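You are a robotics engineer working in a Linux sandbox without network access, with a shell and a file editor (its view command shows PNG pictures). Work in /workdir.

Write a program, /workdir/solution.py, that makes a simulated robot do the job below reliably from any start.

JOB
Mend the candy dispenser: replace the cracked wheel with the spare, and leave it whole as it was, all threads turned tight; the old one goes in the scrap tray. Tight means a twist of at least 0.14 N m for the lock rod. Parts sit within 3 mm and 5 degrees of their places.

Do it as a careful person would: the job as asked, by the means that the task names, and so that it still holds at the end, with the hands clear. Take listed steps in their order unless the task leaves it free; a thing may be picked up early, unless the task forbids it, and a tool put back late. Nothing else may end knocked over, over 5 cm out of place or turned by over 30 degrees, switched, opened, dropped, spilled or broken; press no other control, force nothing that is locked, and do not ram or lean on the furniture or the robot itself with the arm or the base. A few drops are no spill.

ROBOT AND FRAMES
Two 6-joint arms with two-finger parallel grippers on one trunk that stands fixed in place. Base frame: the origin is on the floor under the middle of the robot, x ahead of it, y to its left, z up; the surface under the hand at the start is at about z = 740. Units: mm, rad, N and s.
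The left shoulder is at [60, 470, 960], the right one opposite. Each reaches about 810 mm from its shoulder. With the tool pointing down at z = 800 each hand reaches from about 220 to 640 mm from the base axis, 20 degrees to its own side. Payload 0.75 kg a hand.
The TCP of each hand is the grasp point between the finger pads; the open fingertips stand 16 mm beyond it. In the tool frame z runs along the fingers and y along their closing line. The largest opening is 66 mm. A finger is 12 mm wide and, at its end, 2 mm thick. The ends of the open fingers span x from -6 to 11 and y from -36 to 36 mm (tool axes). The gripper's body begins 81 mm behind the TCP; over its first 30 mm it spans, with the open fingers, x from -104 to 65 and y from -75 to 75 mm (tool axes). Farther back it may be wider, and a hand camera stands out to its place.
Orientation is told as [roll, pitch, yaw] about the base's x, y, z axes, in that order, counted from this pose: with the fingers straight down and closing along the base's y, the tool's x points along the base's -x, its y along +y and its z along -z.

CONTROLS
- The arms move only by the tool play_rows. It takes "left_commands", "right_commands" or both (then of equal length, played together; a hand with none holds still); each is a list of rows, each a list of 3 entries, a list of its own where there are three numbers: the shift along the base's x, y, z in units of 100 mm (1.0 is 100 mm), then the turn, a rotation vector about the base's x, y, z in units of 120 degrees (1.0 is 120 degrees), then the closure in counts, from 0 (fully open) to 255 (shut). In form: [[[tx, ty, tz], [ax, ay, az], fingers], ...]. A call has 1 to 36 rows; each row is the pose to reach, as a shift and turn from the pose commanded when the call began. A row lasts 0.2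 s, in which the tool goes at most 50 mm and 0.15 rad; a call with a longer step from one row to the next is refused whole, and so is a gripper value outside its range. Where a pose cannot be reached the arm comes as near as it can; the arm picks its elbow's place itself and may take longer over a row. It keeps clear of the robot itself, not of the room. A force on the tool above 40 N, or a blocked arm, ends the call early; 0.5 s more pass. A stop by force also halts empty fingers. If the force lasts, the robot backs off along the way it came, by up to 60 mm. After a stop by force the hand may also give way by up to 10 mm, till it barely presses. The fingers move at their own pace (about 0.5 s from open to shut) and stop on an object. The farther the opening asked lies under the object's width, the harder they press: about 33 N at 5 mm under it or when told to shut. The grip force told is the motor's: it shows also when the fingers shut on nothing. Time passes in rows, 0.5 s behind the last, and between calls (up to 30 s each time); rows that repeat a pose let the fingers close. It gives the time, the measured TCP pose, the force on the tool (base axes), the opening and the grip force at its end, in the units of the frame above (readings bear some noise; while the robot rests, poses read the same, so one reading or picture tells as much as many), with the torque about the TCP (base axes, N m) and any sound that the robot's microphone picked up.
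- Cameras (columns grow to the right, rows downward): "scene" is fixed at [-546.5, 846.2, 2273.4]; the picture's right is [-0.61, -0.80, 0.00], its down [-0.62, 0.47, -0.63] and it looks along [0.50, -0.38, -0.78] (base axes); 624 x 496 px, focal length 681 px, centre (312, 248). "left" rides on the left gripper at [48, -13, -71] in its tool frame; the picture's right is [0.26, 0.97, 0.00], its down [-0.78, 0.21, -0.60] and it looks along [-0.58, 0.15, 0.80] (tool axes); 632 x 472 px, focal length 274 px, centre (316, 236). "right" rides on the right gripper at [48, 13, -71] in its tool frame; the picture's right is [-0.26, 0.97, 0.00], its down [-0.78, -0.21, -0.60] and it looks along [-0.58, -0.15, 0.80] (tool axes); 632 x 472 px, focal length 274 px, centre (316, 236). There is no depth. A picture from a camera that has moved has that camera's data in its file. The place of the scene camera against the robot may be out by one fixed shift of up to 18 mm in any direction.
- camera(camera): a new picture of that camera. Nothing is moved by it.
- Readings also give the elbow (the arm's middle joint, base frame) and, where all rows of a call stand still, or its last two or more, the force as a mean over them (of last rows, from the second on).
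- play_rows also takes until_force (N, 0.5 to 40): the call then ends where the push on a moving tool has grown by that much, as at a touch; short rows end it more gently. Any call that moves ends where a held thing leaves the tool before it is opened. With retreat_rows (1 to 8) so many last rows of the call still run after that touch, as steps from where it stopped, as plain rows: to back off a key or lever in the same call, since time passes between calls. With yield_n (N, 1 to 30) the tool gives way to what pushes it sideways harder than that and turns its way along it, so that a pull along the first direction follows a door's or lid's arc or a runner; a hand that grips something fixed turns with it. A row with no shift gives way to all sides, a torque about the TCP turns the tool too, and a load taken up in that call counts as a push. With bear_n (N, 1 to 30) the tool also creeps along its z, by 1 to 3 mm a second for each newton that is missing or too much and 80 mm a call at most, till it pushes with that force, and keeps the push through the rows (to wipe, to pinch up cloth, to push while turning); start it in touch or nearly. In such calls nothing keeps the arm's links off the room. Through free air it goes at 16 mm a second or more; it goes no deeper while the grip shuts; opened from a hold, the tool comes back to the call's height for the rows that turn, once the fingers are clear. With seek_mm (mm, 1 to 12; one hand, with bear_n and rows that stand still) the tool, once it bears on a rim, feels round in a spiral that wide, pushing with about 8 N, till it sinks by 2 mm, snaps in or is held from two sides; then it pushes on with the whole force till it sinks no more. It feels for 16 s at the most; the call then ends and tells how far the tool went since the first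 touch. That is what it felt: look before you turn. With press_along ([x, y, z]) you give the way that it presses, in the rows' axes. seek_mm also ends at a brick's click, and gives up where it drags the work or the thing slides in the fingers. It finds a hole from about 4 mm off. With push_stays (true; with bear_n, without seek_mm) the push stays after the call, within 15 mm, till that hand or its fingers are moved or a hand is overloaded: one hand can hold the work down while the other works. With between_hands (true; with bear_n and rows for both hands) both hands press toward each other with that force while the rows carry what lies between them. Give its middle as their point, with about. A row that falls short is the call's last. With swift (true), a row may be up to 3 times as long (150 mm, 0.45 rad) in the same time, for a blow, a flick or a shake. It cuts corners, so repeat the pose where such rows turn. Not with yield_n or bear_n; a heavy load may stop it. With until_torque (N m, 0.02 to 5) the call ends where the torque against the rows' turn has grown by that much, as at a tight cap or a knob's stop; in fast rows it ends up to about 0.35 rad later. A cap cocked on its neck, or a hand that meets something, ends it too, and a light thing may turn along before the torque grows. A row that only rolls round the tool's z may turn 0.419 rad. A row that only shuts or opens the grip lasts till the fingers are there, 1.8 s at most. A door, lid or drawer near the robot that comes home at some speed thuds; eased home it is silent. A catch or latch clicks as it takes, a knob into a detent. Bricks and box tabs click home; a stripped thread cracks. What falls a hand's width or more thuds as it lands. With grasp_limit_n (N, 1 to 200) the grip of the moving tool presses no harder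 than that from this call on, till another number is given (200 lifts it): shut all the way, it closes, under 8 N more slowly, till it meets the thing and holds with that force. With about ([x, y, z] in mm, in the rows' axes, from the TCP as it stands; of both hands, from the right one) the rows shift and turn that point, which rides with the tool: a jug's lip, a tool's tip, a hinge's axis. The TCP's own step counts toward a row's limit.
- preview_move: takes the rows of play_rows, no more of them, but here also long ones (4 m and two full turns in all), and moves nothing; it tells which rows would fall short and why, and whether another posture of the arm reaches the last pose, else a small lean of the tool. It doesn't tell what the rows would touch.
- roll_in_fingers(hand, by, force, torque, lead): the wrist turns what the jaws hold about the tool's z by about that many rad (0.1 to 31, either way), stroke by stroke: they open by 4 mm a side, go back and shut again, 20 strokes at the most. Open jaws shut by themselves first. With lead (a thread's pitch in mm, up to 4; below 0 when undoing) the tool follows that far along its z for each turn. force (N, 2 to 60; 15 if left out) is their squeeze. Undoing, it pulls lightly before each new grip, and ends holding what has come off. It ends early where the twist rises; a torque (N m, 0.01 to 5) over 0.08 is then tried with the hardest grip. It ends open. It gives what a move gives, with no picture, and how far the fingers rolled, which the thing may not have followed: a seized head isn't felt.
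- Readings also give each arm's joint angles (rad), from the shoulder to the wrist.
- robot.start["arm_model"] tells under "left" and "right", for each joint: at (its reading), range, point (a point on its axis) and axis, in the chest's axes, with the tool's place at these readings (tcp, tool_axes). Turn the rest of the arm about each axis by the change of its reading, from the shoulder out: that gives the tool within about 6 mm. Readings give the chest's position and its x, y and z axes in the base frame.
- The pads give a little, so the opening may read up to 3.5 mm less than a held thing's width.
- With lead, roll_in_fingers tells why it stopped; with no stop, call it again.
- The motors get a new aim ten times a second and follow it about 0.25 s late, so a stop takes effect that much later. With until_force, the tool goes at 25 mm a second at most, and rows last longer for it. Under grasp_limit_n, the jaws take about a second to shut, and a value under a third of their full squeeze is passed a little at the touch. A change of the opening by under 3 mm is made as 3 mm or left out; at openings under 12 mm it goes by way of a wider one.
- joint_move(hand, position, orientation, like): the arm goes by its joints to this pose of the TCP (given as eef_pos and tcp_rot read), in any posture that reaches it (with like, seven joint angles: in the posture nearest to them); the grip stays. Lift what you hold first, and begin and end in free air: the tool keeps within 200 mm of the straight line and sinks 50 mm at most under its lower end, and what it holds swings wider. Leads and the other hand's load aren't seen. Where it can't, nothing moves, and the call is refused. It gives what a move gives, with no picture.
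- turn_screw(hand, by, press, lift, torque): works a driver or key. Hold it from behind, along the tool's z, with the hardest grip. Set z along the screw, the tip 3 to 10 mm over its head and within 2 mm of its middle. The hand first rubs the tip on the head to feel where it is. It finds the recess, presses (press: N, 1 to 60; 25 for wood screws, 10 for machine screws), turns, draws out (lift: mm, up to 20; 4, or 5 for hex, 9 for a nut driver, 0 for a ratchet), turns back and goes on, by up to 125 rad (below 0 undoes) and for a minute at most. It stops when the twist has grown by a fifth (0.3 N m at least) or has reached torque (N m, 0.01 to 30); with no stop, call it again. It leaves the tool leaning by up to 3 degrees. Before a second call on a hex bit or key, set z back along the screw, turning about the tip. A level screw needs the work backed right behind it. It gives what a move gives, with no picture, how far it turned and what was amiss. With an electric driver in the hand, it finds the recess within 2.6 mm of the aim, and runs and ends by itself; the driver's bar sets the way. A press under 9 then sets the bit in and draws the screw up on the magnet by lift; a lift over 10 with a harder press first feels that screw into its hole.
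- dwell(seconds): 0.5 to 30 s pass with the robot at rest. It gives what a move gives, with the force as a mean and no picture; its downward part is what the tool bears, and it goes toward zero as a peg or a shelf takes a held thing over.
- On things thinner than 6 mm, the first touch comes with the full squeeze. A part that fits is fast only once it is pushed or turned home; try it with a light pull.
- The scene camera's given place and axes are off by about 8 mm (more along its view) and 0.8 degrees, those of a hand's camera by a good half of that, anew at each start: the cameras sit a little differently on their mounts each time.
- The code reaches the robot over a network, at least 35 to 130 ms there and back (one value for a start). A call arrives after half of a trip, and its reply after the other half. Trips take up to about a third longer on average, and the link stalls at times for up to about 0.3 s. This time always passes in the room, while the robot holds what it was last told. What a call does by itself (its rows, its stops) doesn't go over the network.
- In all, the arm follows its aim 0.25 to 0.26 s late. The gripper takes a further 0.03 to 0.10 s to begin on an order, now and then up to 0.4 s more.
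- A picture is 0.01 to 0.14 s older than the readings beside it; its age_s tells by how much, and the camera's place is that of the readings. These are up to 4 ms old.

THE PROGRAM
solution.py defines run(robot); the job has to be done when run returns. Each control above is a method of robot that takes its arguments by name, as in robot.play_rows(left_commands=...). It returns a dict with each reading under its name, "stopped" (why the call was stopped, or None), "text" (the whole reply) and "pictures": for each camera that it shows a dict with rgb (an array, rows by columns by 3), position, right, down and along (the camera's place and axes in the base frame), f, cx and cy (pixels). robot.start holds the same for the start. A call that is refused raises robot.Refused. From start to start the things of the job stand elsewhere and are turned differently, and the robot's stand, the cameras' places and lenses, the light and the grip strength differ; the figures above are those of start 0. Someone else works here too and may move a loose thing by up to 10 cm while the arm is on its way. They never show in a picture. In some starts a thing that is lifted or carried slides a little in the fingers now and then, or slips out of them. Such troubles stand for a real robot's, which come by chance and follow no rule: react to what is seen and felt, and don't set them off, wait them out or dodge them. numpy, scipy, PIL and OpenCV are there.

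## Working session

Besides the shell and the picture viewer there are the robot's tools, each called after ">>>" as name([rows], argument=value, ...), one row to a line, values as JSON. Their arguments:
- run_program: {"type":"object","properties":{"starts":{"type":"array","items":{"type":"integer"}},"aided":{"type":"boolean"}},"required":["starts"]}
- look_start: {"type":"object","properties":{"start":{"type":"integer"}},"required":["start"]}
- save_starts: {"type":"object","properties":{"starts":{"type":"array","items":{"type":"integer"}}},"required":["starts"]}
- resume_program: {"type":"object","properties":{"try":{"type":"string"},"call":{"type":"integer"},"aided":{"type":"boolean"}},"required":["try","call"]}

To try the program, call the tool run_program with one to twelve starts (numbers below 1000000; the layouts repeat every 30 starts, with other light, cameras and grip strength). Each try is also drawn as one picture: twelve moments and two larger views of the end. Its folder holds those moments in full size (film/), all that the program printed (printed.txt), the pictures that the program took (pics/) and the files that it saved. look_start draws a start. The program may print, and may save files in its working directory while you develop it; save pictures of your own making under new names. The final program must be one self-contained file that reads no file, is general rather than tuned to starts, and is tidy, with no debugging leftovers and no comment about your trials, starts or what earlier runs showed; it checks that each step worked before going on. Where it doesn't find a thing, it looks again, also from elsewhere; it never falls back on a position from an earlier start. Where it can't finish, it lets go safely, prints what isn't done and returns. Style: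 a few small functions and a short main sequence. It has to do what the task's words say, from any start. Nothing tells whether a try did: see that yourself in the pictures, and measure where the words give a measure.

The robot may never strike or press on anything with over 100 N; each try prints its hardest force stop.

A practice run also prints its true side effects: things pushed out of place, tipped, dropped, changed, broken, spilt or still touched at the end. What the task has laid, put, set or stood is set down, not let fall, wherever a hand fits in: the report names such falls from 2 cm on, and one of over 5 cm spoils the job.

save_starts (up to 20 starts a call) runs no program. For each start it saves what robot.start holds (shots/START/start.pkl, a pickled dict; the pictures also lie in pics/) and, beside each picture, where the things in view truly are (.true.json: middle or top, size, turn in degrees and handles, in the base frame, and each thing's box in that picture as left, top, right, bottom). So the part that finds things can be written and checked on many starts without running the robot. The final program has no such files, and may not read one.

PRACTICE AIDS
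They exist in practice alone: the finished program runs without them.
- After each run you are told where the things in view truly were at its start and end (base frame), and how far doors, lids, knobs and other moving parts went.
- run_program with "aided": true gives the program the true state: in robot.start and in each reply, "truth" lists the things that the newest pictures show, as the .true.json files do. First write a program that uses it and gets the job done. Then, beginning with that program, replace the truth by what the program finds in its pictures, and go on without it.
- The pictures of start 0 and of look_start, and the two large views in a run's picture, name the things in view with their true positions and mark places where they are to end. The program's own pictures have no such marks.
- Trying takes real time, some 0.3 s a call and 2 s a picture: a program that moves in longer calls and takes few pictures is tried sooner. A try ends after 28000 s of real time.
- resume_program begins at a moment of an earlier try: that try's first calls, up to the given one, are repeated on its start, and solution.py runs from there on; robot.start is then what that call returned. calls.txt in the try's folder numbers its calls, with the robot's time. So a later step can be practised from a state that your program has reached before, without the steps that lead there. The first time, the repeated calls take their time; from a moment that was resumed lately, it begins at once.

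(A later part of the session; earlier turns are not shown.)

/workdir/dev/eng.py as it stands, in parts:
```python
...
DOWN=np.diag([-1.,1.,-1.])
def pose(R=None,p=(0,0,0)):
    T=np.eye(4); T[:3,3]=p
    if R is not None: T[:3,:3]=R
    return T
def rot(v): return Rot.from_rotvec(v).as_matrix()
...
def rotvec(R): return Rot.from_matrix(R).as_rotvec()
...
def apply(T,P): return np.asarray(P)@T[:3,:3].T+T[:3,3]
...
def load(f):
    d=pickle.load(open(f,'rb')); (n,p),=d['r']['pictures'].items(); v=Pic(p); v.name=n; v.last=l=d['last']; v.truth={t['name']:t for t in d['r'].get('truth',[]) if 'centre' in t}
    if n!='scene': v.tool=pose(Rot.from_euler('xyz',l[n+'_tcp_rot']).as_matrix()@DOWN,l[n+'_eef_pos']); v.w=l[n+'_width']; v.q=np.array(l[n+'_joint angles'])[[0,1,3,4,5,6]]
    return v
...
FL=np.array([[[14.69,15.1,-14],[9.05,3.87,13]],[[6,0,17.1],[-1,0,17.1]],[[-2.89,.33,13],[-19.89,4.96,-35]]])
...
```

```bash
cd /workdir
cat > dev/arm.py <<'E'
import numpy as np, pickle
from scipy.spatial.transform import Rotation as Rot
from eng import pose,rot,rotz,rotvec,inv,apply,DOWN
JOINTS=[0,1,3,4,5,6]
LOG=[]
np.set_printoptions(precision=2,suppress=True,linewidth=170)
def say(*a):
    with open('log.txt','a') as f: print(*a,file=f)
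class Arm:
    def __init__(s,robot,name,model=None):
        s.robot=robot; s.name=name; m=(model or robot.start['arm_model'])[name]; chest=np.array([0,0,960.])
        s.at=np.array(m['at'])[JOINTS]; s.pt=np.array(m['point'])[JOINTS]+chest; s.ax=np.array(m['axis'])[JOINTS]; s.ax/=np.linalg.norm(s.ax,axis=1)[:,None]
        s.home=pose(Rot.from_matrix(np.array(m['tool_axes']).T).as_matrix(),m['tcp']+chest); s.rng=np.array(m['range'])[JOINTS]
        s.offset=np.zeros(6); s.band=np.array([2.7,16,7.5,3,5,3.5])*1e-3; s.lead=np.zeros(6); s.grip=0
        s.read(robot.start)
    def fk(s,q):
        T=np.eye(4); A=[];P=[]
        for a,p,M in zip(s.ax,s.pt,rot(s.ax*(q-s.at)[:,None])):
            A.append(T[:3,:3]@a); P.append(apply(T,p)); T=T@pose(M,p-M@p)
        T=T@s.home
        return T,np.vstack([np.cross(A,T[:3,3]-P).T,np.transpose(A)])
    def ik(s,G,q):
        for i in range(40):
            T,J=s.fk(q); e=np.r_[G[:3,3]-T[:3,3],rotvec(G[:3,:3]@T[:3,:3].T)]
            if np.abs(e).max()<1e-5: return q
            q=q+np.clip(np.linalg.solve(J,e),-.3,.3)
        raise RuntimeError('out of reach')
    def read(s,r):
        n=s.name; s.r={k:v for k,v in r.items() if k!='pictures'}
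        s.q=s.ik(pose(Rot.from_euler('xyz',r[n+'_tcp_rot']).as_matrix()@DOWN,r[n+'_eef_pos']),np.array(r[n+'_joint angles'])[JOINTS])
        s.w=r[n+'_width']; s.f=np.array(r[n+'_ft_force']); s.m=np.array(r[n+'_wrist_torque'])
        s.tau=s.fk(s.q)[1].T@np.r_[s.f/1e3,s.m]
    @property
    def tool(s): return s.fk(s.q+s.offset)[0]
    def send(s,cmds,pressed=False,**k):
        T0=s.fk(s.q+s.lead)[0]; q0=s.q; l0=s.lead; rows=[]
        for c in cmds:
            T=s.fk(c)[0]; rows.append([list((T[:3,3]-T0[:3,3])/100),list(rotvec(T[:3,:3]@T0[:3,:3].T)/np.radians(120)),int(s.grip)])
        r=s.robot.play_rows(**{s.name+'_commands':rows},**k); s.read(r)
        lead=cmds[-1]-s.q
        LOG.append(dict(name=s.name,q0=q0,l0=l0,cmd=cmds[-1],q=s.q,tau=s.tau,t=r['clock'],f=s.f))
        s.lead=lead if pressed else np.clip(lead,-s.band,s.band)
        if r['stopped']: say('STOPPED',r['stopped'])
        return r
    def move(s,G,speed=40,hold=2,pressed=False,**k):
        T=s.tool; d=G[:3,3]-T[:3,3]; v=rotvec(G[:3,:3]@T[:3,:3].T)
        n=max(np.linalg.norm(d)/speed,np.linalg.norm(v)/.11); N=int(np.ceil(n))
        fr=list(np.arange(1,N)/N)+([1-.4/N,1-.12/N] if n>.25 else [])+[1]
        q=s.q; lead=s.lead; cmds=[]; ref=q
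        for a in fr:
            q=s.ik(pose(rot(v*a)@T[:3,:3],T[:3,3]+a*d),q+s.offset)-s.offset
            mv=np.abs(q-ref)>4e-4; lead=np.where(mv,np.sign(q-ref)*s.band,np.clip(lead,-s.band,s.band)); ref=np.where(mv,q,ref)
            if not cmds: cmds.append(s.q+lead)
            cmds.append(q+lead)
        q0=s.q; r=s.send(cmds+cmds[-1:]*hold,pressed,**k)
        if not pressed: s.lead=np.where(np.abs(s.q-q0)>1.5e-3,lead,s.lead)
        s.err=s.q-q; E=s.tool; s.miss=np.r_[E[:3,3]-G[:3,3],np.degrees(rotvec(E[:3,:3]@G[:3,:3].T))]
        say(s.name,'move',G[:3,3],'miss',s.miss,'qerr',(s.err*1e3).round(1),'f',s.f,'w',s.w)
        return r
    def jaws(s,w,n=4,**k):
        s.grip=round(255*(1-w/66)); r=s.send([s.q+s.lead]*n,True,**k); say('jaws',w,s.w,s.r[s.name+'_finger_force'],s.tool[:3,3]); return r
    def snap(s,tag,cam=None):
        r=s.robot.camera(camera=cam or s.name)
        pickle.dump(dict(r=r,last=s.r),open(tag+'.pkl','wb'))
        import eng; return eng.load(tag+'.pkl')
E
cat > solution.py <<'E'
import sys; sys.path.insert(0,'/workdir/dev')
from arm import *
def run(robot):
    L=Arm(robot,'left'); R=Arm(robot,'right')
    rng=np.random.default_rng(0)
    R.move(pose(DOWN,[330,-400,1050]))
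    for A,c in [(R,[330,-450,860]),(R,[560,-400,860])]:
        c=np.array(c,float)
        for i in range(3): A.move(pose(DOWN,c))
        for i in range(6):
            say('--'); p=c+rng.normal(0,2,3)
            for k in range(3): A.move(pose(DOWN,p))
            for k in range(1,4): A.move(pose(DOWN,p-[0,0,10*k]))
        say('rest')
        for i in range(3):
            A.read(robot.dwell(seconds=2)); say(A.tool[:3,3])
    pickle.dump(LOG,open('log.pkl','wb'))
E
```

```text
(no output)
```

>>> run_program(starts=[0], aided=true)

```text
start 0: the program ran to its end; ended at 143 s after 85 calls; force stops 0; side effects: none; picture: runs/006_start0/film.png
truly, at the start (base frame, mm): candy dispenser base middle [297.0, 203.0, 802.0], turned -29.0 degrees; spare middle [267.0, -77.0, 751.0], turned 164.0 degrees; brush disc middle [302.0, 212.0, 843.0], turned -29.0 degrees; candy dispenser globe middle [302.0, 212.0, 876.0], turned -29.0 degrees; candy dispenser lid middle [302.0, 212.0, 926.0], turned -29.0 degrees; lock rod middle [302.0, 212.0, 908.0], turned -29.0 degrees; cracked wheel middle [302.0, 212.0, 821.0], turned -29.0 degrees; scrap tray top [462.0, -177.0, 744.0], turned -106.0 degrees; leaflet middle [561.0, 453.0, 873.0], turned -74.0 degrees; scrap tray middle [462.0, -177.0, 753.0], turned -106.0 degrees
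truly, at the end (base frame, mm): candy dispenser base middle [297.0, 203.0, 802.0], turned -29.0 degrees; spare middle [267.0, -77.0, 751.0], turned 164.0 degrees; brush disc middle [302.0, 212.0, 843.0], turned -29.0 degrees; candy dispenser globe middle [302.0, 212.0, 876.0], turned -29.0 degrees; candy dispenser lid middle [302.0, 212.0, 926.0], turned -29.0 degrees; lock rod middle [302.0, 212.0, 908.0], turned -29.0 degrees; scrap tray top [462.0, -177.0, 744.0], turned -106.0 degrees; scrap tray middle [462.0, -177.0, 753.0], turned -106.0 degrees; leaflet middle [561.0, 453.0, 873.0], turned -74.0 degrees
```

```bash
cd /workdir; sed 's/right move//; s/ f \[.*//' runs/006_start0/log.txt | sed -n '1,18p;46,75p'; cat > dev/t7.py <<'E'
import pickle,numpy as np,sys
np.set_printoptions(precision=2,suppress=True,linewidth=170)
L=pickle.load(open(sys.argv[1],'rb'))
tau=np.array([l['tau'] for l in L]); lead=np.array([l['cmd']-l['q'] for l in L])*1e3; d=np.array([l['q']-l['q0'] for l in L])*1e3
cum=np.cumsum([(l['cmd']-l['q']-l['l0'])*1e3 for l in L],0)
for a,b in((4,39),(43,79)):
  for j in range(6):
    x=cum[a:b,j]; p=np.polyfit(x,tau[a:b,j],1); up=d[a:b,j]>1.5; dn=d[a:b,j]<-1.5
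    print(j,'kp',round(p[0]*1e3,1),'res',(tau[a:b,j]-np.polyval(p,x)).std().round(3),'tau up/dn',tau[a:b,j][up].mean().round(2),tau[a:b,j][dn].mean().round(2),'lead up',x[up].mean().round(1),x[up].std().round(1),'dn',x[dn].mean().round(1),x[dn].std().round(1))
E
python3 dev/t7.py runs/006_start0/log.pkl 2>/dev/null
```

```text
 [ 330. -400. 1050.] miss [-0.9  -0.1   7.8   1.38  0.23 -0.12] qerr [-17.   -5.2 -21.   24.3  24.4 -15.5]
 [ 330. -450.  860.] miss [-3.5  -1.    0.4  -0.06  0.4  -0.17] qerr [-2.4 -7.3  7.1 -0.6  7.3  1. ]
 [ 330. -450.  860.] miss [ 0.8  -0.2  -0.6   0.   -0.29  0.23] qerr [-0.7  1.   1.5 -0.5 -7.5 -4.4]
 [ 330. -450.  860.] miss [ 0.1  -0.    1.5   0.    0.11 -0.17] qerr [-0.1 -2.5 -3.7  0.2  8.2  2.7]
--
 [ 330.25 -450.26  861.28] miss [-0.65 -0.74 -1.68  0.06 -0.17 -0.17] qerr [ -3.1   0.6   6.8   1.1 -10.5  -0.8]
 [ 330.25 -450.26  861.28] miss [ 0.65  0.56  0.72 -0.11 -0.    0.29] qerr [ 3.4  0.2 -3.5 -2.7  3.4  0.2]
 [ 330.25 -450.26  861.28] miss [-0.75 -0.14  0.12  0.29  0.11 -0.29] qerr [-4.1 -1.6  1.4  6.9  1.8 -3.7]
 [ 330.25 -450.26  851.28] miss [-0.95 -0.44 -1.68 -0.17  0.52  0.17] qerr [ 0.4  7.  -1.  -3.3  3.2 -0.3]
 [ 330.25 -450.26  841.28] miss [ 0.55  0.76  0.82 -0.12 -0.52 -0.12] qerr [ 4.7 -5.5  3.3 -4.  -6.6  9.5]
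 [ 330.25 -450.26  831.28] miss [-0.45 -0.04  0.72  0.11 -0.11  0.4 ] qerr [ -1.4  -4.5   2.5   2.8  -0.1 -10.5]
--
 [ 330.21 -451.07  860.72] miss [ 1.29 -1.23  0.28 -0.    0.17  0.11] qerr [-5.   4.5 -6.7  0.2  5.2 -7.1]
 [ 330.21 -451.07  860.72] miss [-0.21  0.87  0.08 -0.   -0.   -0.11] qerr [ 3.3 -0.6  0.4  0.   0.2  5.3]
 [ 330.21 -451.07  860.72] miss [ 0.79 -0.93 -0.32 -0.17 -0.29 -0.12] qerr [-1.2  0.2  1.2 -4.5 -6.2  3.9]
 [ 330.21 -451.07  850.72] miss [-1.31  0.87 -0.92  0.    0.29 -0.06] qerr [3.3 1.9 2.  0.5 1.2 3.9]
 [ 330.21 -451.07  840.72] miss [ 0.19 -0.93  0.18  0.    0.29  0.  ] qerr [-3.7  2.5 -4.2  0.5  6.6 -4.1]
 [ 330.21 -451.07  830.72] miss [-0.51  0.07 -0.62  0.11 -0.29  0.11] qerr [-0.8 -2.1  6.1  2.5 -9.1 -4.8]
 [ 328.54 -451.09  829.37] miss [ 0.56 -1.31 -1.17 -0.29 -0.    0.11] qerr [-1.3  5.  -0.9 -7.7 -3.8  2.6]
rest
[ 329.1 -452.4  828.2]
[ 329.1 -452.4  828.2]
[ 329.1 -452.4  828.2]
 [ 560. -400.  860.] miss [-1.1   1.   -5.8   0.    0.11 -0.29] qerr [  2.2   5.8  10.2   0.3 -14.1   7. ]
 [ 560. -400.  860.] miss [2.8  0.7  3.4  0.23 0.11 0.11] qerr [ -1.1   6.5 -23.8   4.5  18.7  -4.6]
 [ 560. -400.  860.] miss [-1.6  -1.3  -7.1  -0.29  0.29  0.23] qerr [ -0.4   7.3  12.2  -4.6 -13.9  -2.7]
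--
 [ 560.82 -397.91  859.74] miss [ 0.48  1.31  0.46 -0.   -0.   -0.34] qerr [ 2.4  1.7 -4.6  0.   3.   8.4]
 [ 560.82 -397.91  859.74] miss [-0.62 -1.19 -1.94  0.17  0.29  0.17] qerr [-3.6  3.   1.6  3.9 -0.  -8. ]
 [ 560.82 -397.91  859.74] miss [ 0.48 -0.19 -0.24 -0.11 -0.    0.17] qerr [ 0.3  2.  -2.8 -2.1  1.1 -2. ]
 [ 560.82 -397.91  849.74] miss [-2.02  1.61  1.56  0.11 -0.17 -0.29] qerr [  3.1 -10.3  13.1   1.7  -6.1   7.5]
 [ 560.82 -397.91  839.74] miss [ 1.98 -2.79  2.96 -0.17 -0.69  0.29] qerr [-4.2 -6.7  1.6 -5.  -6.4 -7.1]
 [ 560.82 -397.91  829.74] miss [-0.62  1.21 -0.54 -0.06  0.4  -0.11] qerr [ 2.5  4.  -5.5  0.   8.5  4.5]
--
 [ 562.73 -401.33  860.7 ] miss [-0.83 -0.47 -6.2   0.12  0.69 -0.23] qerr [-2.1 13.1 -1.5  3.9  0.   0.5]
 [ 562.73 -401.33  860.7 ] miss [-1.73  0.03 -0.4  -0.12  0.34  0.29] qerr [ 1.  -1.1  3.4 -1.3  3.9 -3.6]
 [ 562.73 -401.33  860.7 ] miss [ 3.17  0.73  3.2   0.23 -0.8  -0.51] qerr [-0.2 -2.8 -6.2  2.1 -5.4  8.1]
 [ 562.73 -401.33  850.7 ] miss [-0.73 -1.47  4.1  -0.34 -0.4   0.29] qerr [  0.  -12.8   8.7  -7.4  -2.   -2.2]
 [ 562.73 -401.33  840.7 ] miss [-0.43  0.23 -1.1   0.29  0.11 -0.11] qerr [-1.5  1.1  1.9  5.7 -1.8 -1.8]
 [ 562.73 -401.33  830.7 ] miss [ 0.07  0.83  0.6   0.    0.17 -0.06] qerr [ 1.4  1.6 -5.3  0.5  6.6  2.3]
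--
 [ 561.81 -399.81  858.51] miss [-0.21 -0.39 -6.81 -0.29  0.57  0.12] qerr [ 0.7 15.4 -3.6 -3.8 -1.2  0.1]
 [ 561.81 -399.81  858.51] miss [-2.21  0.01 -0.51  0.    0.52 -0.11] qerr [ 0.1 -0.7  3.1  1.4  6.5  1.6]
 [ 561.81 -399.81  858.51] miss [ 2.59 -0.29  0.89  0.12 -0.57  0.4 ] qerr [-1.5  0.6 -4.1  0.7 -6.6 -8.8]
 [ 561.81 -399.81  848.51] miss [-0.21  0.31  5.29 -0.06 -0.63 -0.11] qerr [  1.7 -15.    8.3  -2.8  -4.1   4.7]
 [ 561.81 -399.81  838.51] miss [-1.51 -0.39  1.69  0.29 -0.17 -0.06] qerr [ -2.1 -10.   12.3   5.   -5.9  -3.2]
 [ 561.81 -399.81  828.51] miss [ 1.09  1.11  0.19 -0.   -0.11 -0.11] qerr [ 2.   2.5 -5.3 -0.3  0.8  4.1]
--
0 kp -35.8 res 0.221 tau up/dn -0.15 0.23 lead up 22.3 3.0 dn 18.9 2.4
1 kp -65.6 res 0.777 tau up/dn -1.26 0.93 lead up 27.6 2.4 dn -5.4 3.5
2 kp -296.1 res 0.928 tau up/dn -2.04 1.76 lead up 18.2 2.2 dn 5.9 2.2
3 kp -9.2 res 0.128 tau up/dn -0.03 0.05 lead up -18.5 4.4 dn -23.3 3.1
4 kp 21.7 res 1.08 tau up/dn -0.55 -0.26 lead up -21.4 1.7 dn -29.7 3.1
5 kp 2.9 res 0.048 tau up/dn -0.0 -0.03 lead up 20.3 4.4 dn 15.3 5.8
0 kp -87.0 res 0.31 tau up/dn -0.32 0.08 lead up 24.1 1.3 dn 20.6 1.0
1 kp -68.0 res 1.477 tau up/dn -1.63 1.46 lead up 16.4 3.3 dn -26.1 13.8
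2 kp -257.0 res 1.854 tau up/dn -2.28 2.2 lead up 10.5 6.1 dn 1.8 6.0
3 kp -15.6 res 0.14 tau up/dn -0.06 -0.01 lead up -16.2 1.8 dn -19.6 2.4
4 kp 80.0 res 1.72 tau up/dn -0.84 0.02 lead up -11.3 3.1 dn -15.4 4.5
5 kp -4.8 res 0.038 tau up/dn -0.0 0.02 lead up 18.1 3.4 dn 14.5 2.7
```

```bash
cd /workdir; cat > solution.py <<'E'
import sys; sys.path.insert(0,'/workdir/dev')
from arm import *
def run(robot):
    L=Arm(robot,'left'); R=Arm(robot,'right')
    R.move(pose(DOWN,[330,-400,1050])); out=[]
    for A,c in [(R,[350,-450,860]),(R,[560,-400,860])]:
        A.move(pose(DOWN,c)); q0=A.q+A.lead; rec=[]
        u=np.array([.5,2,1,.5,.7,.6])*1e-3
        seq=list(range(1,26))+list(range(24,-12,-1))+[20,-12,20,23,26,29,32,0,-3,-6,-9,-12,16,18,20,-8,-10,-12]
        for k in seq:
            A.send([q0+u*k]*2,True); rec.append((u*k,A.q-q0,A.f,A.m,A.fk(A.q)[1]))
        out.append(rec)
    pickle.dump(out,open('log.pkl','wb'))
E
cat > dev/t8.py <<'E'
import pickle,numpy as np,sys,cv2
np.set_printoptions(precision=2,suppress=True,linewidth=170)
out=pickle.load(open(sys.argv[1],'rb')); rows=[]
for rec in out:
    c=np.array([r[0] for r in rec])*1e3; q=np.array([r[1] for r in rec])*1e3
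    tau=np.array([r[4].T@np.r_[r[2]/1e3,r[3]] for r in rec])
    for X,Y,same in((c,q,1),(c-q,tau,0)):
      ims=[]
      for j in range(6):
        im=np.full((300,300,3),255,np.uint8); x=X[:,j]-X[:,j].min(); y=Y[:,j]-Y[:,j].min(); k=280/x.max(); ky=k if same else 280/y.max()
        P=np.c_[10+x*k,290-y*ky].astype(int)
        cv2.polylines(im,[P[:61]],False,(150,150,150))
        for i,p in enumerate(P): cv2.circle(im,tuple(map(int,p)),2,(0,0,0) if i<61 else (0,0,255),-1)
        cv2.putText(im,f'{x.max():.1f} / {y.max():.2f}',(5,15),0,.5,(255,0,0)); cv2.rectangle(im,(0,0),(299,299),0); ims.append(im)
      rows.append(np.hstack(ims))
cv2.imwrite('dev/m.png',np.vstack(rows))
E
```

```text
(no output)
```

>>> run_program(starts=[0], aided=true)

```text
start 0: the program ran to its end; ended at 164 s after 161 calls; force stops 0; side effects: none; picture: runs/007_start0/film.png
truly, at the start (base frame, mm): candy dispenser base middle [297.0, 203.0, 802.0], turned -29.0 degrees; spare middle [267.0, -77.0, 751.0], turned 164.0 degrees; brush disc middle [302.0, 212.0, 843.0], turned -29.0 degrees; candy dispenser globe middle [302.0, 212.0, 876.0], turned -29.0 degrees; candy dispenser lid middle [302.0, 212.0, 926.0], turned -29.0 degrees; lock rod middle [302.0, 212.0, 908.0], turned -29.0 degrees; cracked wheel middle [302.0, 212.0, 821.0], turned -29.0 degrees; scrap tray top [462.0, -177.0, 744.0], turned -106.0 degrees; leaflet middle [561.0, 453.0, 873.0], turned -74.0 degrees; scrap tray middle [462.0, -177.0, 753.0], turned -106.0 degrees
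truly, at the end (base frame, mm): candy dispenser base middle [297.0, 203.0, 802.0], turned -29.0 degrees; spare middle [267.0, -77.0, 751.0], turned 164.0 degrees; brush disc middle [302.0, 212.0, 843.0], turned -29.0 degrees; candy dispenser globe middle [302.0, 212.0, 876.0], turned -29.0 degrees; candy dispenser lid middle [302.0, 212.0, 926.0], turned -29.0 degrees; lock rod middle [302.0, 212.0, 908.0], turned -29.0 degrees; scrap tray top [462.0, -177.0, 744.0], turned -106.0 degrees; scrap tray middle [462.0, -177.0, 753.0], turned -106.0 degrees; leaflet middle [561.0, 453.0, 873.0], turned -74.0 degrees
```

```bash
cd /workdir; python3 dev/t8.py runs/007_start0/log.pkl
```

```text
(no output)
```

View /workdir/dev/m.png

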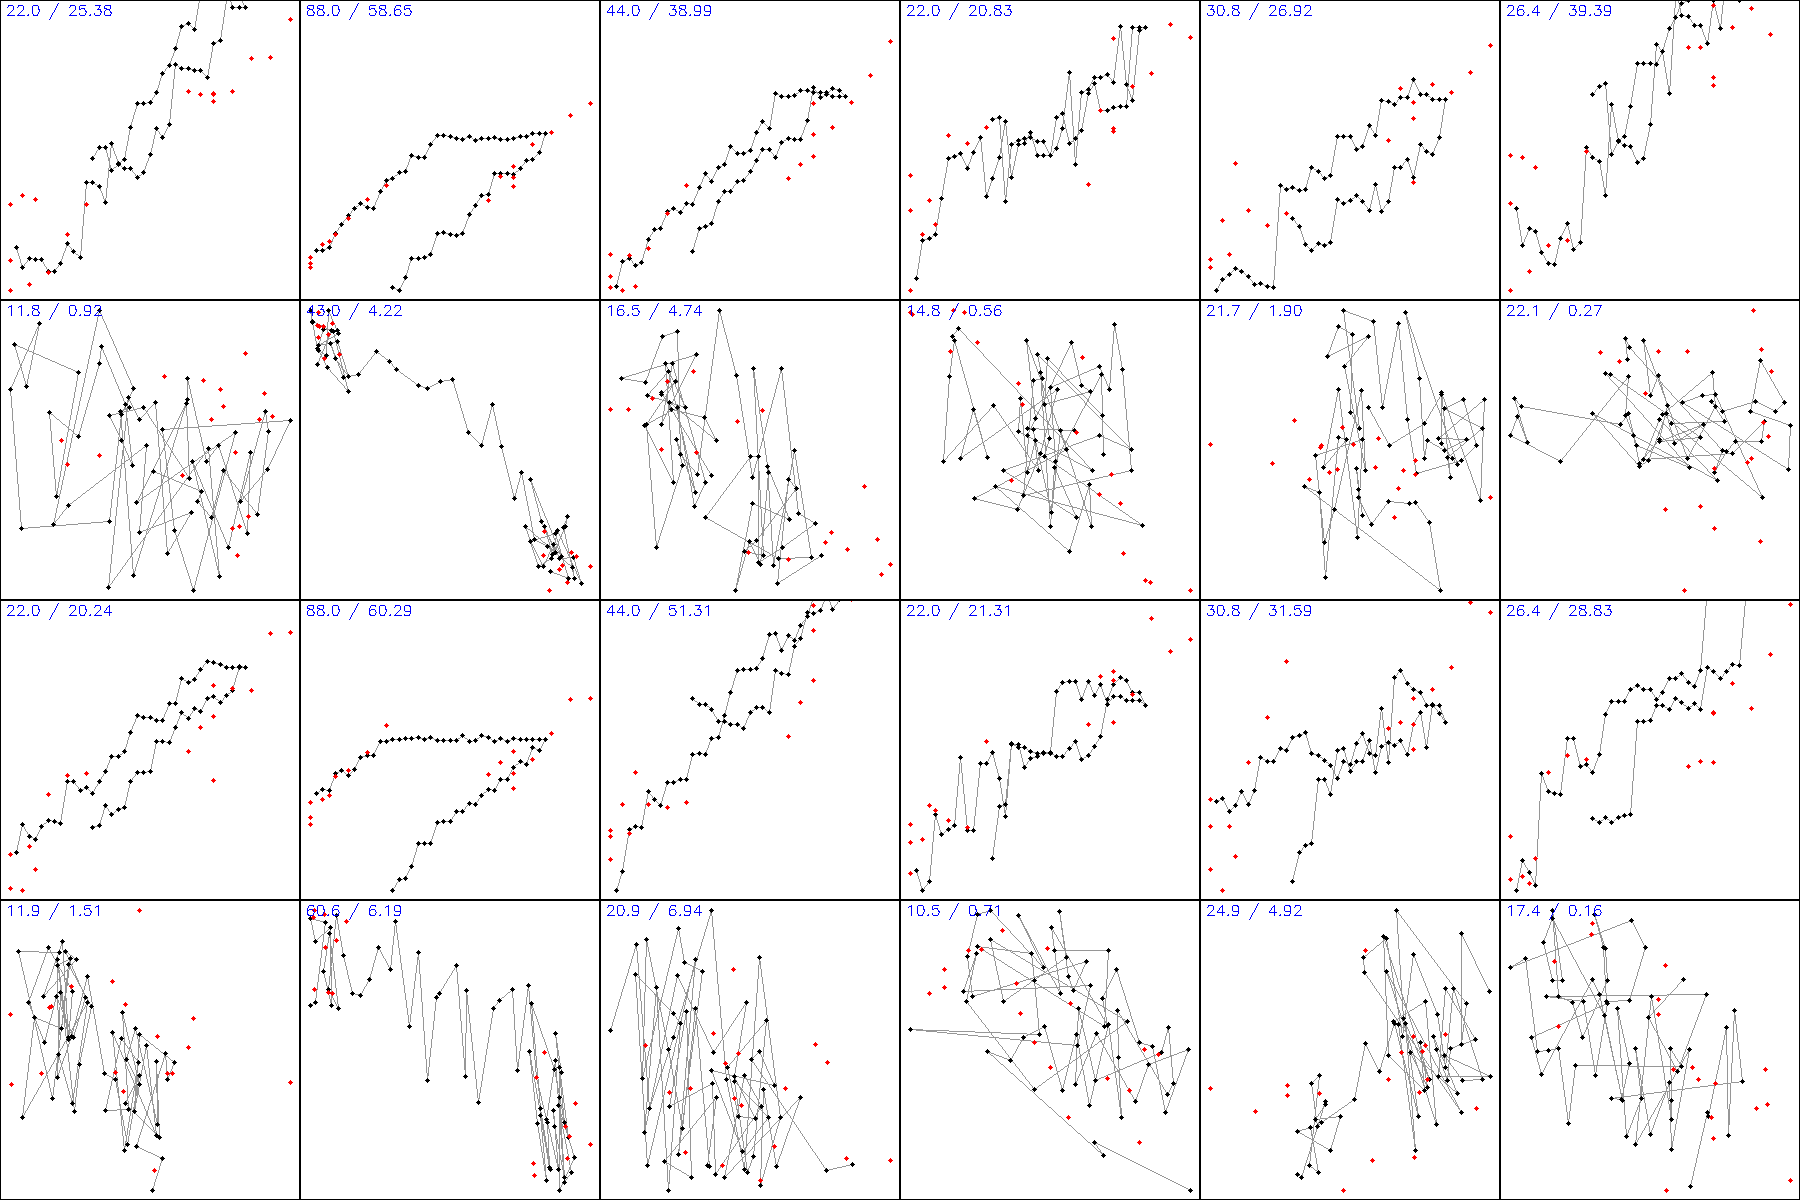

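```bash
cd /workdir; python3 -c "
import pickle,numpy as np
np.set_printoptions(precision=1,suppress=True,linewidth=170)
out=pickle.load(open('runs/007_start0/log.pkl','rb'))
rec=out[0]; J=rec[0][4]; k=np.array([1,1,1,1e3,1e3,1e3])
print(J@rec[0][0]*k)
for a,b in zip(rec[:42],rec[1:]): print((b[1]-a[1])*1e3, J@(b[1]-a[1])*k)
"
```

```text
[-0.8  0.2 -0.8  0.1  3.7 -0.4]
[ 0.9 -0.7  3.6  0.2 -0.9  0.7] [-1.2  0.2 -0.6  0.   2.   0. ]
[-0.   3.9  0.4 -6.6 -2.   0.3] [-0.1 -1.  -1.2 -5.   2.   4. ]
[-1.8  5.9  0.5  4.4 -0.6 -6.8] [-0.7  0.1 -1.8  3.   6.   2. ]
[ 0.5 -0.1  3.4  0.4  0.7  1.3] [-1.5  0.1 -0.7  0.   4.  -1. ]
[-0.3  0.5  1.7  0.2 -0.2 -0.4] [-0.7 -0.1 -0.5 -0.   2.   0. ]
[-0.   0.8 -0.1  0.1  0.3 -0.1] [-0.1  0.  -0.2 -0.   1.   0. ]
[-0.7  6.7  1.6 -0.4  4.7 -1.5] [-2.3 -0.4 -2.3 -1.1 13.   1. ]
[ 0.3  0.3  0.1  0.  -0.4  0.3] [ 0.   0.1 -0.1  0.   0.  -0. ]
[ 1.5 -0.7  1.5 -1.1  0.3  3.2] [-0.6  0.2 -0.1 -0.9  1.  -1. ]
[ 2.  -0.2  1.7  0.6  0.5  7.6] [-0.8  0.6 -0.3  0.3  2.  -6. ]
[-0.7  0.8  1.8  1.5 -0.7 -0.7] [-0.7 -0.  -0.6  1.   2.  -1. ]
[ 1.   5.8 -0.   4.4 -0.9 -4. ] [-0.4  0.9 -1.6  3.   5.   2. ]
[ 4.7  2.8 -1.2 -7.2  2.8 10.5] [-0.4  0.2 -0.5 -5.7  4.1 -0.9]
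[-0.3  3.2  2.3  5.7 -2.9 -3.1] [-0.7  0.7 -1.4  4.1  3.  -1. ]
[ 0.   0.3  0.6  0.2  1.1 -0.1] [-0.5  0.  -0.2  0.   2.   0. ]
[-0.2  6.5 -0.2  1.   3.7 -0.9] [-1.3  0.  -1.8  0.1 10.   0. ]
[0. 0. 0. 0. 0. 0.] [0. 0. 0. 0. 0. 0.]
[-0.5  0.1  2.9  0.3  0.9 -1.7] [-1.4 -0.2 -0.7 -0.1  4.   1. ]
[ 2.7 -0.2  5.3 -0.7 -2.   4.1] [-1.7  0.6 -1.1 -0.7  3.  -1. ]
[ 0.2  1.8 -1.7  4.4  3.7 -2.7] [-0.3  0.7 -0.1  3.   4.  -0. ]
[ 3.8  2.5  0.6 -4.6 -0.8  7.8] [-0.3  0.4 -0.8 -3.6  2.1 -0.9]
[ 1.2  0.4  1.  -1.2 -0.3  0.9] [-0.4  0.1 -0.3 -1.   1.   1. ]
[-1.4  2.2 -0.4  5.5  1.8 -6. ] [-0.5  0.4 -0.6  3.8  3.9  1. ]
[-0.9  5.8 -1.   0.2  4.2  4.8] [-1.  -0.3 -1.4 -0.4  9.  -5.9]
[0. 0. 0. 0. 0. 0.] [0. 0. 0. 0. 0. 0.]
[0. 0. 0. 0. 0. 0.] [0. 0. 0. 0. 0. 0.]
[ 3.2 -0.8  0.7 -6.2  0.5  7.2] [-0.3 -0.   0.1 -4.7  0.1  0.1]
[0. 0. 0. 0. 0. 0.] [0. 0. 0. 0. 0. 0.]
[-1.7 -0.6 -0.  -0.1  1.6 -1.7] [-0.2 -0.5  0.2 -0.1  1.   0. ]
[ 0.  -0.4  0.3 -0.2 -2.   0.2] [ 0.3 -0.   0.  -0.  -2.  -0. ]
[0. 0. 0. 0. 0. 0.] [0. 0. 0. 0. 0. 0.]
[-3.2  0.5 -0.9  2.1 -0.8 -4.6] [ 0.5 -0.6  0.   1.7 -1.1 -0.1]
[ 0.4 -0.3 -0.1 -0.8  0.4 -6. ] [-0.   0.   0.1 -0.5 -0.   7. ]
[-0.2 -0.   0.  -2.9  0.1 -0.3] [-0.  -0.5 -0.  -2.2  0.   2. ]
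[-1.7 -0.5  0.4 -0.6 -3.9 -1.3] [ 0.7 -0.5  0.1 -0.2 -4.  -0. ]
[-1.4  1.3 -5.4 -0.4  1.1 -1.1] [ 1.8 -0.3  0.8 -0.1 -3.  -0. ]
[-0.6 -0.9  1.1  2.4 -2.3 -2.2] [ 0.1  0.2  0.   1.9 -2.  -0. ]
[-1.5  0.1 -1.7 -0.3 -0.4 -1.2] [ 0.8 -0.4  0.4 -0.1 -2.  -0. ]
[-0.8  0.7 -2.9 -2.9  1.4  0.1] [ 0.9 -0.6  0.5 -2.1 -1.   1. ]
[-0.   0.3 -0.4 -0.   0.1 -0. ] [ 0.1 -0.   0.  -0.  -0.   0. ]
[-0.  0. -0.  0.  0. -0.] [0. 0. 0. 0. 0. 0.]
[-1.9 -2.8  1.   1.8 -4.3 -4.1] [ 0.8 -0.2  0.6  1.8 -6.   0.9]
```

```bash
cd /workdir; cat > solution.py <<'E'
import sys; sys.path.insert(0,'/workdir/dev')
from arm import *
def run(robot):
    L=Arm(robot,'left'); A=Arm(robot,'right')
    A.move(pose(DOWN,[330,-400,1050])); A.move(pose(DOWN,[350,-450,860]))
    def seq(d,v,n):
        P=[];Q=[]
        for i in range(n):
            r=robot.play_rows(right_commands=[[list(np.array(d)/100),list(np.array(v)*1e-3/np.radians(120)),0]]*2)
            P.append(r['right_eef_pos']+list(np.array(r['right_tcp_rot'])*1e3)); Q.append(np.array(r['right_joint angles'])[JOINTS]*1e3)
        say(d,v); P=np.array(P);Q=np.array(Q)
        for a in (P-P[0]).T[:3]: say(' '.join('%4.1f'%x for x in a))
        for a in (P-P[0]).T[3:]: say(' '.join('%4.0f'%x for x in a))
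        for a in (Q-Q[0]).T: say(' '.join('%4.0f'%x for x in a),'q')
    seq([0,0,0],[0,0,1],24); seq([0,0,0],[0,1,0],30); seq([0,0,0],[1,0,0],24); seq([0,.3,0],[0,0,0],24); seq([0,.3,0],[0,0,1],24); seq([0,0,-1],[0,0,0],30)
E
```

```text
(no output)
```

>>> run_program(starts=[0], aided=true)

```text
start 0: the program ran to its end; ended at 159 s after 158 calls; force stops 0; side effects: none; picture: runs/008_start0/film.png
truly, at the start (base frame, mm): candy dispenser base middle [297.0, 203.0, 802.0], turned -29.0 degrees; spare middle [267.0, -77.0, 751.0], turned 164.0 degrees; brush disc middle [302.0, 212.0, 843.0], turned -29.0 degrees; candy dispenser globe middle [302.0, 212.0, 876.0], turned -29.0 degrees; candy dispenser lid middle [302.0, 212.0, 926.0], turned -29.0 degrees; lock rod middle [302.0, 212.0, 908.0], turned -29.0 degrees; cracked wheel middle [302.0, 212.0, 821.0], turned -29.0 degrees; scrap tray top [462.0, -177.0, 744.0], turned -106.0 degrees; leaflet middle [561.0, 453.0, 873.0], turned -74.0 degrees; scrap tray middle [462.0, -177.0, 753.0], turned -106.0 degrees
truly, at the end (base frame, mm): candy dispenser base middle [297.0, 203.0, 802.0], turned -29.0 degrees; spare middle [267.0, -77.0, 751.0], turned 164.0 degrees; brush disc middle [302.0, 212.0, 843.0], turned -29.0 degrees; candy dispenser globe middle [302.0, 212.0, 876.0], turned -29.0 degrees; candy dispenser lid middle [302.0, 212.0, 926.0], turned -29.0 degrees; lock rod middle [302.0, 212.0, 908.0], turned -29.0 degrees; scrap tray top [462.0, -177.0, 744.0], turned -106.0 degrees; scrap tray middle [462.0, -177.0, 753.0], turned -106.0 degrees; leaflet middle [561.0, 453.0, 873.0], turned -74.0 degrees
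```

```bash
cd /workdir; cat runs/008_start0/log.txt | tr -s ' '
```

```text
right move [ 330. -400. 1050.] miss [-0.9 -0.1 7.8 1.38 0.23 -0.12] qerr [-17. -5.2 -21. 24.3 24.4 -15.5] f [11.7 3.9 3.7] w 65.9
right move [ 350. -450. 860.] miss [-3.9 -1.1 0.2 0. 0.29 -0.11] qerr [-3.1 -8.8 10.5 0.5 3.3 -1.4] f [1.3 0.8 6.8] w 65.9
[0, 0, 0] [0, 0, 1]
 0.0 -0.1 -0.1 -0.8 -0.8 -0.8 -0.8 -0.8 -0.8 -0.8 -0.8 -0.8 -0.8 -0.8 -1.0 -1.0 -1.0 -1.0 -1.0 -0.9 -0.9 -0.9 -0.9 -1.0
 0.0 -0.4 -0.4 -0.7 -0.7 -0.7 -0.7 -0.7 -0.7 -0.7 -0.7 -0.7 -0.7 -0.7 -0.7 -1.4 -1.4 -1.4 -1.4 -1.6 -1.6 -1.6 -1.6 -1.2
 0.0 -0.6 -0.7 -2.2 -2.2 -2.2 -2.2 -2.2 -2.2 -2.2 -2.2 -2.2 -2.2 -2.2 -2.7 -2.5 -2.5 -2.5 -2.5 -2.5 -2.5 -2.5 -2.5 -2.5
 0 -4 -4 -3 -3 -3 -3 -3 -3 -3 -3 -3 -4 -4 -4 -4 -4 -4 -4 -7 -7 -7 -7 -2
 0 -1 -1 2 2 2 2 2 2 2 2 2 1 1 3 3 3 3 3 4 4 4 4 4
 0 4 4 12 12 12 12 12 12 12 12 12 20 20 20 20 20 20 20 25 25 25 25 33
 0 0 0 0 0 0 0 0 0 0 0 0 0 0 0 -2 -2 -2 -2 0 0 0 0 -2 q
 0 0 0 3 3 3 3 3 3 3 3 3 3 3 5 5 5 5 5 5 5 5 5 5 q
 0 3 3 3 3 3 3 3 3 3 3 3 3 3 3 3 3 3 3 3 3 3 3 3 q
 0 -5 -5 -5 -5 -5 -5 -5 -5 -5 -5 -5 -5 -5 -5 -5 -5 -5 -5 -10 -10 -10 -10 -3 q
 0 -7 -7 -7 -7 -7 -7 -7 -7 -7 -7 -7 -7 -7 -7 -7 -7 -7 -7 -7 -7 -7 -7 -7 q
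 0 -2 -2 -9 -9 -9 -9 -9 -9 -9 -9 -9 -16 -16 -16 -20 -20 -20 -20 -20 -20 -20 -20 -35 q
[0, 0, 0] [0, 1, 0]
 0.0 0.0 0.0 0.0 -0.2 -0.2 -0.7 -0.7 -0.7 -1.4 -1.4 -1.5 -2.1 -2.1 -2.1 -2.1 -2.1 -2.0 -2.0 -2.3 -2.3 -2.3 -2.3 -2.3 -2.3 -2.3 -2.3 -2.3 -2.3 -2.3
 0.0 0.0 0.0 0.0 0.0 0.0 -0.1 -0.1 -0.1 0.1 0.1 0.1 -0.1 -0.1 -0.1 -0.1 -0.1 -0.1 -0.1 -0.1 -0.1 -0.1 -0.1 -0.1 -0.1 -0.1 -0.1 -0.1 -0.1 -0.1
 0.0 0.0 0.0 0.0 -0.3 -0.3 -0.3 -0.3 -0.3 -0.2 -0.2 -0.2 -0.5 -0.7 -0.7 -0.7 -0.8 -1.0 -1.0 -0.8 -0.8 -0.8 -0.8 -0.8 -0.9 -0.9 -0.9 -0.9 -0.9 -0.9
 0 0 0 0 0 0 0 0 0 -1 -1 -1 -2 -2 -2 -2 -2 -1 -1 -2 -2 -2 -2 -2 -2 -2 -2 -2 -2 -2
 0 0 0 0 1 1 4 4 4 8 8 8 14 14 14 14 15 21 21 22 22 22 22 22 30 30 30 30 30 30
 0 0 0 0 0 0 1 1 1 1 1 1 1 1 1 1 1 0 0 1 1 1 1 1 1 1 1 1 1 1
 0 0 0 0 0 0 0 0 0 0 0 0 0 0 0 0 0 0 0 0 0 0 0 0 0 0 0 0 0 0 q
 0 0 0 0 2 2 2 2 2 2 2 2 3 5 5 5 5 9 9 9 9 9 9 9 12 12 12 12 12 12 q
 0 0 0 0 0 0 0 0 0 0 0 0 -1 -1 -1 -1 -1 -5 -5 -7 -7 -7 -7 -7 -10 -10 -10 -10 -10 -10 q
 0 0 0 0 0 0 0 0 0 0 0 0 0 0 0 0 0 0 0 0 0 0 0 0 0 0 0 0 0 0 q
 0 0 0 0 0 0 3 3 3 7 7 7 12 12 12 12 12 17 17 21 21 21 21 21 28 28 28 28 28 28 q
 0 0 0 0 0 0 0 0 0 0 0 0 0 0 0 0 0 0 0 0 0 0 0 0 0 0 0 0 0 0 q
[0, 0, 0] [1, 0, 0]
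 0.0 0.0 0.0 0.0 0.0 0.0 0.0 0.0 0.0 0.0 0.1 0.1 0.1 0.1 0.6 0.1 0.1 0.1 0.1 0.1 -0.2 0.2 0.2 0.2
 0.0 0.0 0.0 0.0 -0.2 -0.2 -0.2 -0.2 -0.2 -0.2 -0.4 -0.4 -0.4 -0.4 -0.3 0.2 0.2 0.2 0.2 0.2 0.1 0.2 0.2 0.2
 0.0 0.0 0.0 0.0 -0.1 -0.1 -0.1 -0.1 -0.1 -0.1 -0.2 -0.2 -0.2 -0.2 -0.4 -0.5 -0.5 -0.5 -0.5 -0.5 -0.3 0.0 0.0 0.0
 0 0 0 0 6 6 6 6 6 6 9 9 9 9 9 15 15 15 15 15 19 19 19 19
 0 0 0 0 -1 -1 -1 -1 -1 -1 -1 -1 -1 -1 -1 3 3 3 3 3 4 4 4 4
 0 0 0 0 1 1 1 1 1 1 1 1 1 1 1 3 3 3 3 3 3 3 3 3
 0 0 0 0 -3 -3 -3 -3 -3 -3 -7 -7 -7 -7 -7 -9 -9 -9 -9 -9 -12 -12 -12 -12 q
 0 0 0 0 2 2 2 2 2 2 2 2 2 2 4 4 4 4 4 4 4 4 4 4 q
 0 0 0 0 0 0 0 0 0 0 0 0 0 0 -2 -2 -2 -2 -2 -2 -4 -5 -5 -5 q
 0 0 0 0 6 6 6 6 6 6 12 12 12 12 12 17 17 17 17 17 24 24 24 24 q
 0 0 0 0 0 0 0 0 0 0 0 0 0 0 0 2 2 2 2 2 5 7 7 7 q
 0 0 0 0 -9 -9 -9 -9 -9 -9 -16 -16 -16 -16 -16 -23 -23 -23 -23 -23 -32 -32 -32 -32 q
[0, 0.3, 0] [0, 0, 0]
 0.0 -0.1 -0.1 -0.1 -0.1 -0.2 -0.2 -0.2 -0.5 -0.5 -0.6 -0.6 -0.6 -0.3 -0.3 -0.6 -0.7 -0.7 -0.6 -0.6 -0.5 -0.5 -0.5 -0.6
 0.0 0.0 0.0 0.0 0.0 0.6 0.6 0.6 1.2 1.2 2.1 2.1 2.1 2.9 2.9 3.3 3.8 3.8 4.4 4.4 5.2 5.2 5.2 5.7
 0.0 0.0 0.0 0.0 0.0 0.1 0.1 0.1 0.1 0.1 -0.1 -0.1 -0.1 0.0 0.0 0.0 0.0 0.0 0.1 0.1 0.1 0.1 0.1 0.1
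 0 0 0 0 0 1 1 1 0 0 0 0 0 0 0 0 0 0 0 0 0 0 0 0
 0 0 0 0 0 1 1 1 2 2 2 2 2 2 2 2 2 2 2 2 2 2 2 2
 0 0 0 0 0 1 1 1 2 2 2 2 2 2 2 2 2 2 2 2 2 2 2 2
 0 0 0 0 0 2 2 2 5 5 7 7 7 9 9 10 14 14 16 16 17 17 17 19 q
 0 0 0 0 0 0 0 0 0 0 0 0 0 0 0 0 0 0 0 0 0 0 0 0 q
 0 0 0 0 0 0 0 0 0 0 0 0 0 0 0 0 0 0 0 0 0 0 0 0 q
 0 0 0 0 0 0 0 0 0 0 0 0 0 0 0 0 0 0 0 0 0 0 0 2 q
 0 0 0 0 0 0 0 0 0 0 0 0 0 0 0 0 0 0 0 0 0 0 0 0 q
 0 0 0 0 0 2 2 2 4 4 7 7 7 9 9 11 14 14 16 16 18 18 18 19 q
[0, 0.3, 0] [0, 0, 1]
 0.0 -0.1 -0.2 -0.1 -0.1 -0.1 -0.1 -0.3 -0.2 -0.2 0.8 0.7 0.7 0.7 0.7 0.7 0.6 0.7 0.7 0.7 0.7 0.7 0.7 0.8
 0.0 0.6 1.1 1.8 1.8 1.8 1.8 2.4 3.3 3.3 4.2 4.3 4.3 5.1 5.1 5.1 6.0 6.1 6.1 6.1 6.1 6.2 6.2 7.1
 0.0 -0.2 0.0 -0.1 -0.1 -0.1 -0.1 0.1 0.0 0.0 -0.4 -0.4 -0.4 -0.2 -0.2 -0.2 -0.5 -0.5 -0.5 -0.5 -0.5 -0.5 -0.5 -0.3
 0 0 0 0 0 0 0 0 0 0 5 5 5 4 4 4 4 4 4 4 4 4 4 4
 0 0 0 0 0 0 0 0 0 0 0 0 0 -2 -2 -2 -2 -2 -2 -2 -2 -2 -2 -2
 0 0 0 0 0 0 0 0 0 0 7 7 7 7 7 7 7 10 10 12 12 12 12 15
 0 2 4 7 7 7 7 9 11 11 11 12 12 14 14 14 18 18 18 18 18 19 19 21 q
 0 0 0 0 0 0 0 0 0 0 5 5 5 5 5 5 5 5 5 5 5 5 5 5 q
 0 0 0 0 0 0 0 0 0 0 -4 -4 -4 -4 -4 -4 -4 -4 -4 -4 -4 -4 -4 -4 q
 0 0 0 0 0 0 0 0 0 0 5 5 5 5 5 5 5 5 5 5 5 5 5 5 q
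 0 0 0 0 0 0 0 0 0 0 0 0 0 0 0 0 0 -2 -2 -2 -2 -2 -2 -2 q
 0 2 4 6 6 6 6 7 9 9 0 0 0 4 4 4 6 2 2 0 0 0 0 0 q
[0, 0, -1] [0, 0, 0]
 0.0 0.4 1.0 1.4 1.9 2.6 2.6 2.6 3.1 3.0 2.8 2.6 2.6 2.9 2.9 3.0 3.1 3.2 3.4 3.1 2.4 2.5 3.0 3.0 2.6 2.7 2.7 2.8 2.7 2.5
 0.0 0.1 0.4 0.7 0.5 1.2 1.2 1.0 1.1 1.1 1.2 1.1 1.0 1.2 1.1 1.1 1.1 1.2 1.1 1.1 1.1 1.1 1.1 1.1 1.0 1.1 1.1 1.0 1.0 1.3
 0.0 0.0 -0.4 -1.6 -2.8 -3.6 -3.7 -4.6 -6.1 -6.5 -7.9 -9.2 -10.1 -10.6 -12.0 -12.9 -13.4 -14.9 -15.4 -17.0 -18.0 -18.5 -19.6 -19.6 -21.5 -22.8 -23.5 -24.9 -26.6 -27.3
 0 0 0 0 0 0 0 0 0 0 0 0 0 0 0 0 0 0 0 0 0 0 0 0 0 0 0 0 0 0
 0 -1 -4 -4 -4 -8 -8 -8 -10 -10 -8 -8 -8 -8 -10 -10 -10 -10 -10 -8 -8 -8 -10 -10 -10 -10 -10 -8 -8 -6
 0 0 2 2 2 2 2 2 2 2 2 2 2 2 2 2 2 2 2 2 0 0 0 0 0 0 0 1 1 0
 0 0 2 2 2 4 4 4 4 4 4 4 4 4 4 4 4 4 4 4 4 4 4 4 4 4 4 4 4 4 q
 0 0 0 5 9 10 10 12 17 19 23 24 28 30 33 35 37 42 44 47 47 49 54 54 57 61 63 68 71 75 q
 0 0 0 0 0 0 0 2 2 4 5 7 7 7 9 11 11 11 12 14 16 16 16 16 19 21 21 23 25 25 q
 0 0 0 0 0 0 0 0 0 0 0 0 0 0 0 0 0 0 0 0 0 0 2 2 2 2 2 2 2 2 q
 0 -2 -5 -10 -14 -19 -19 -24 -30 -31 -36 -42 -43 -45 -52 -56 -57 -63 -64 -70 -73 -73 -80 -80 -87 -92 -94 -99 -105 -106 q
 0 0 2 2 2 2 2 2 2 2 2 2 2 2 2 2 2 2 2 2 2 2 2 2 2 2 2 2 2 2 q
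```

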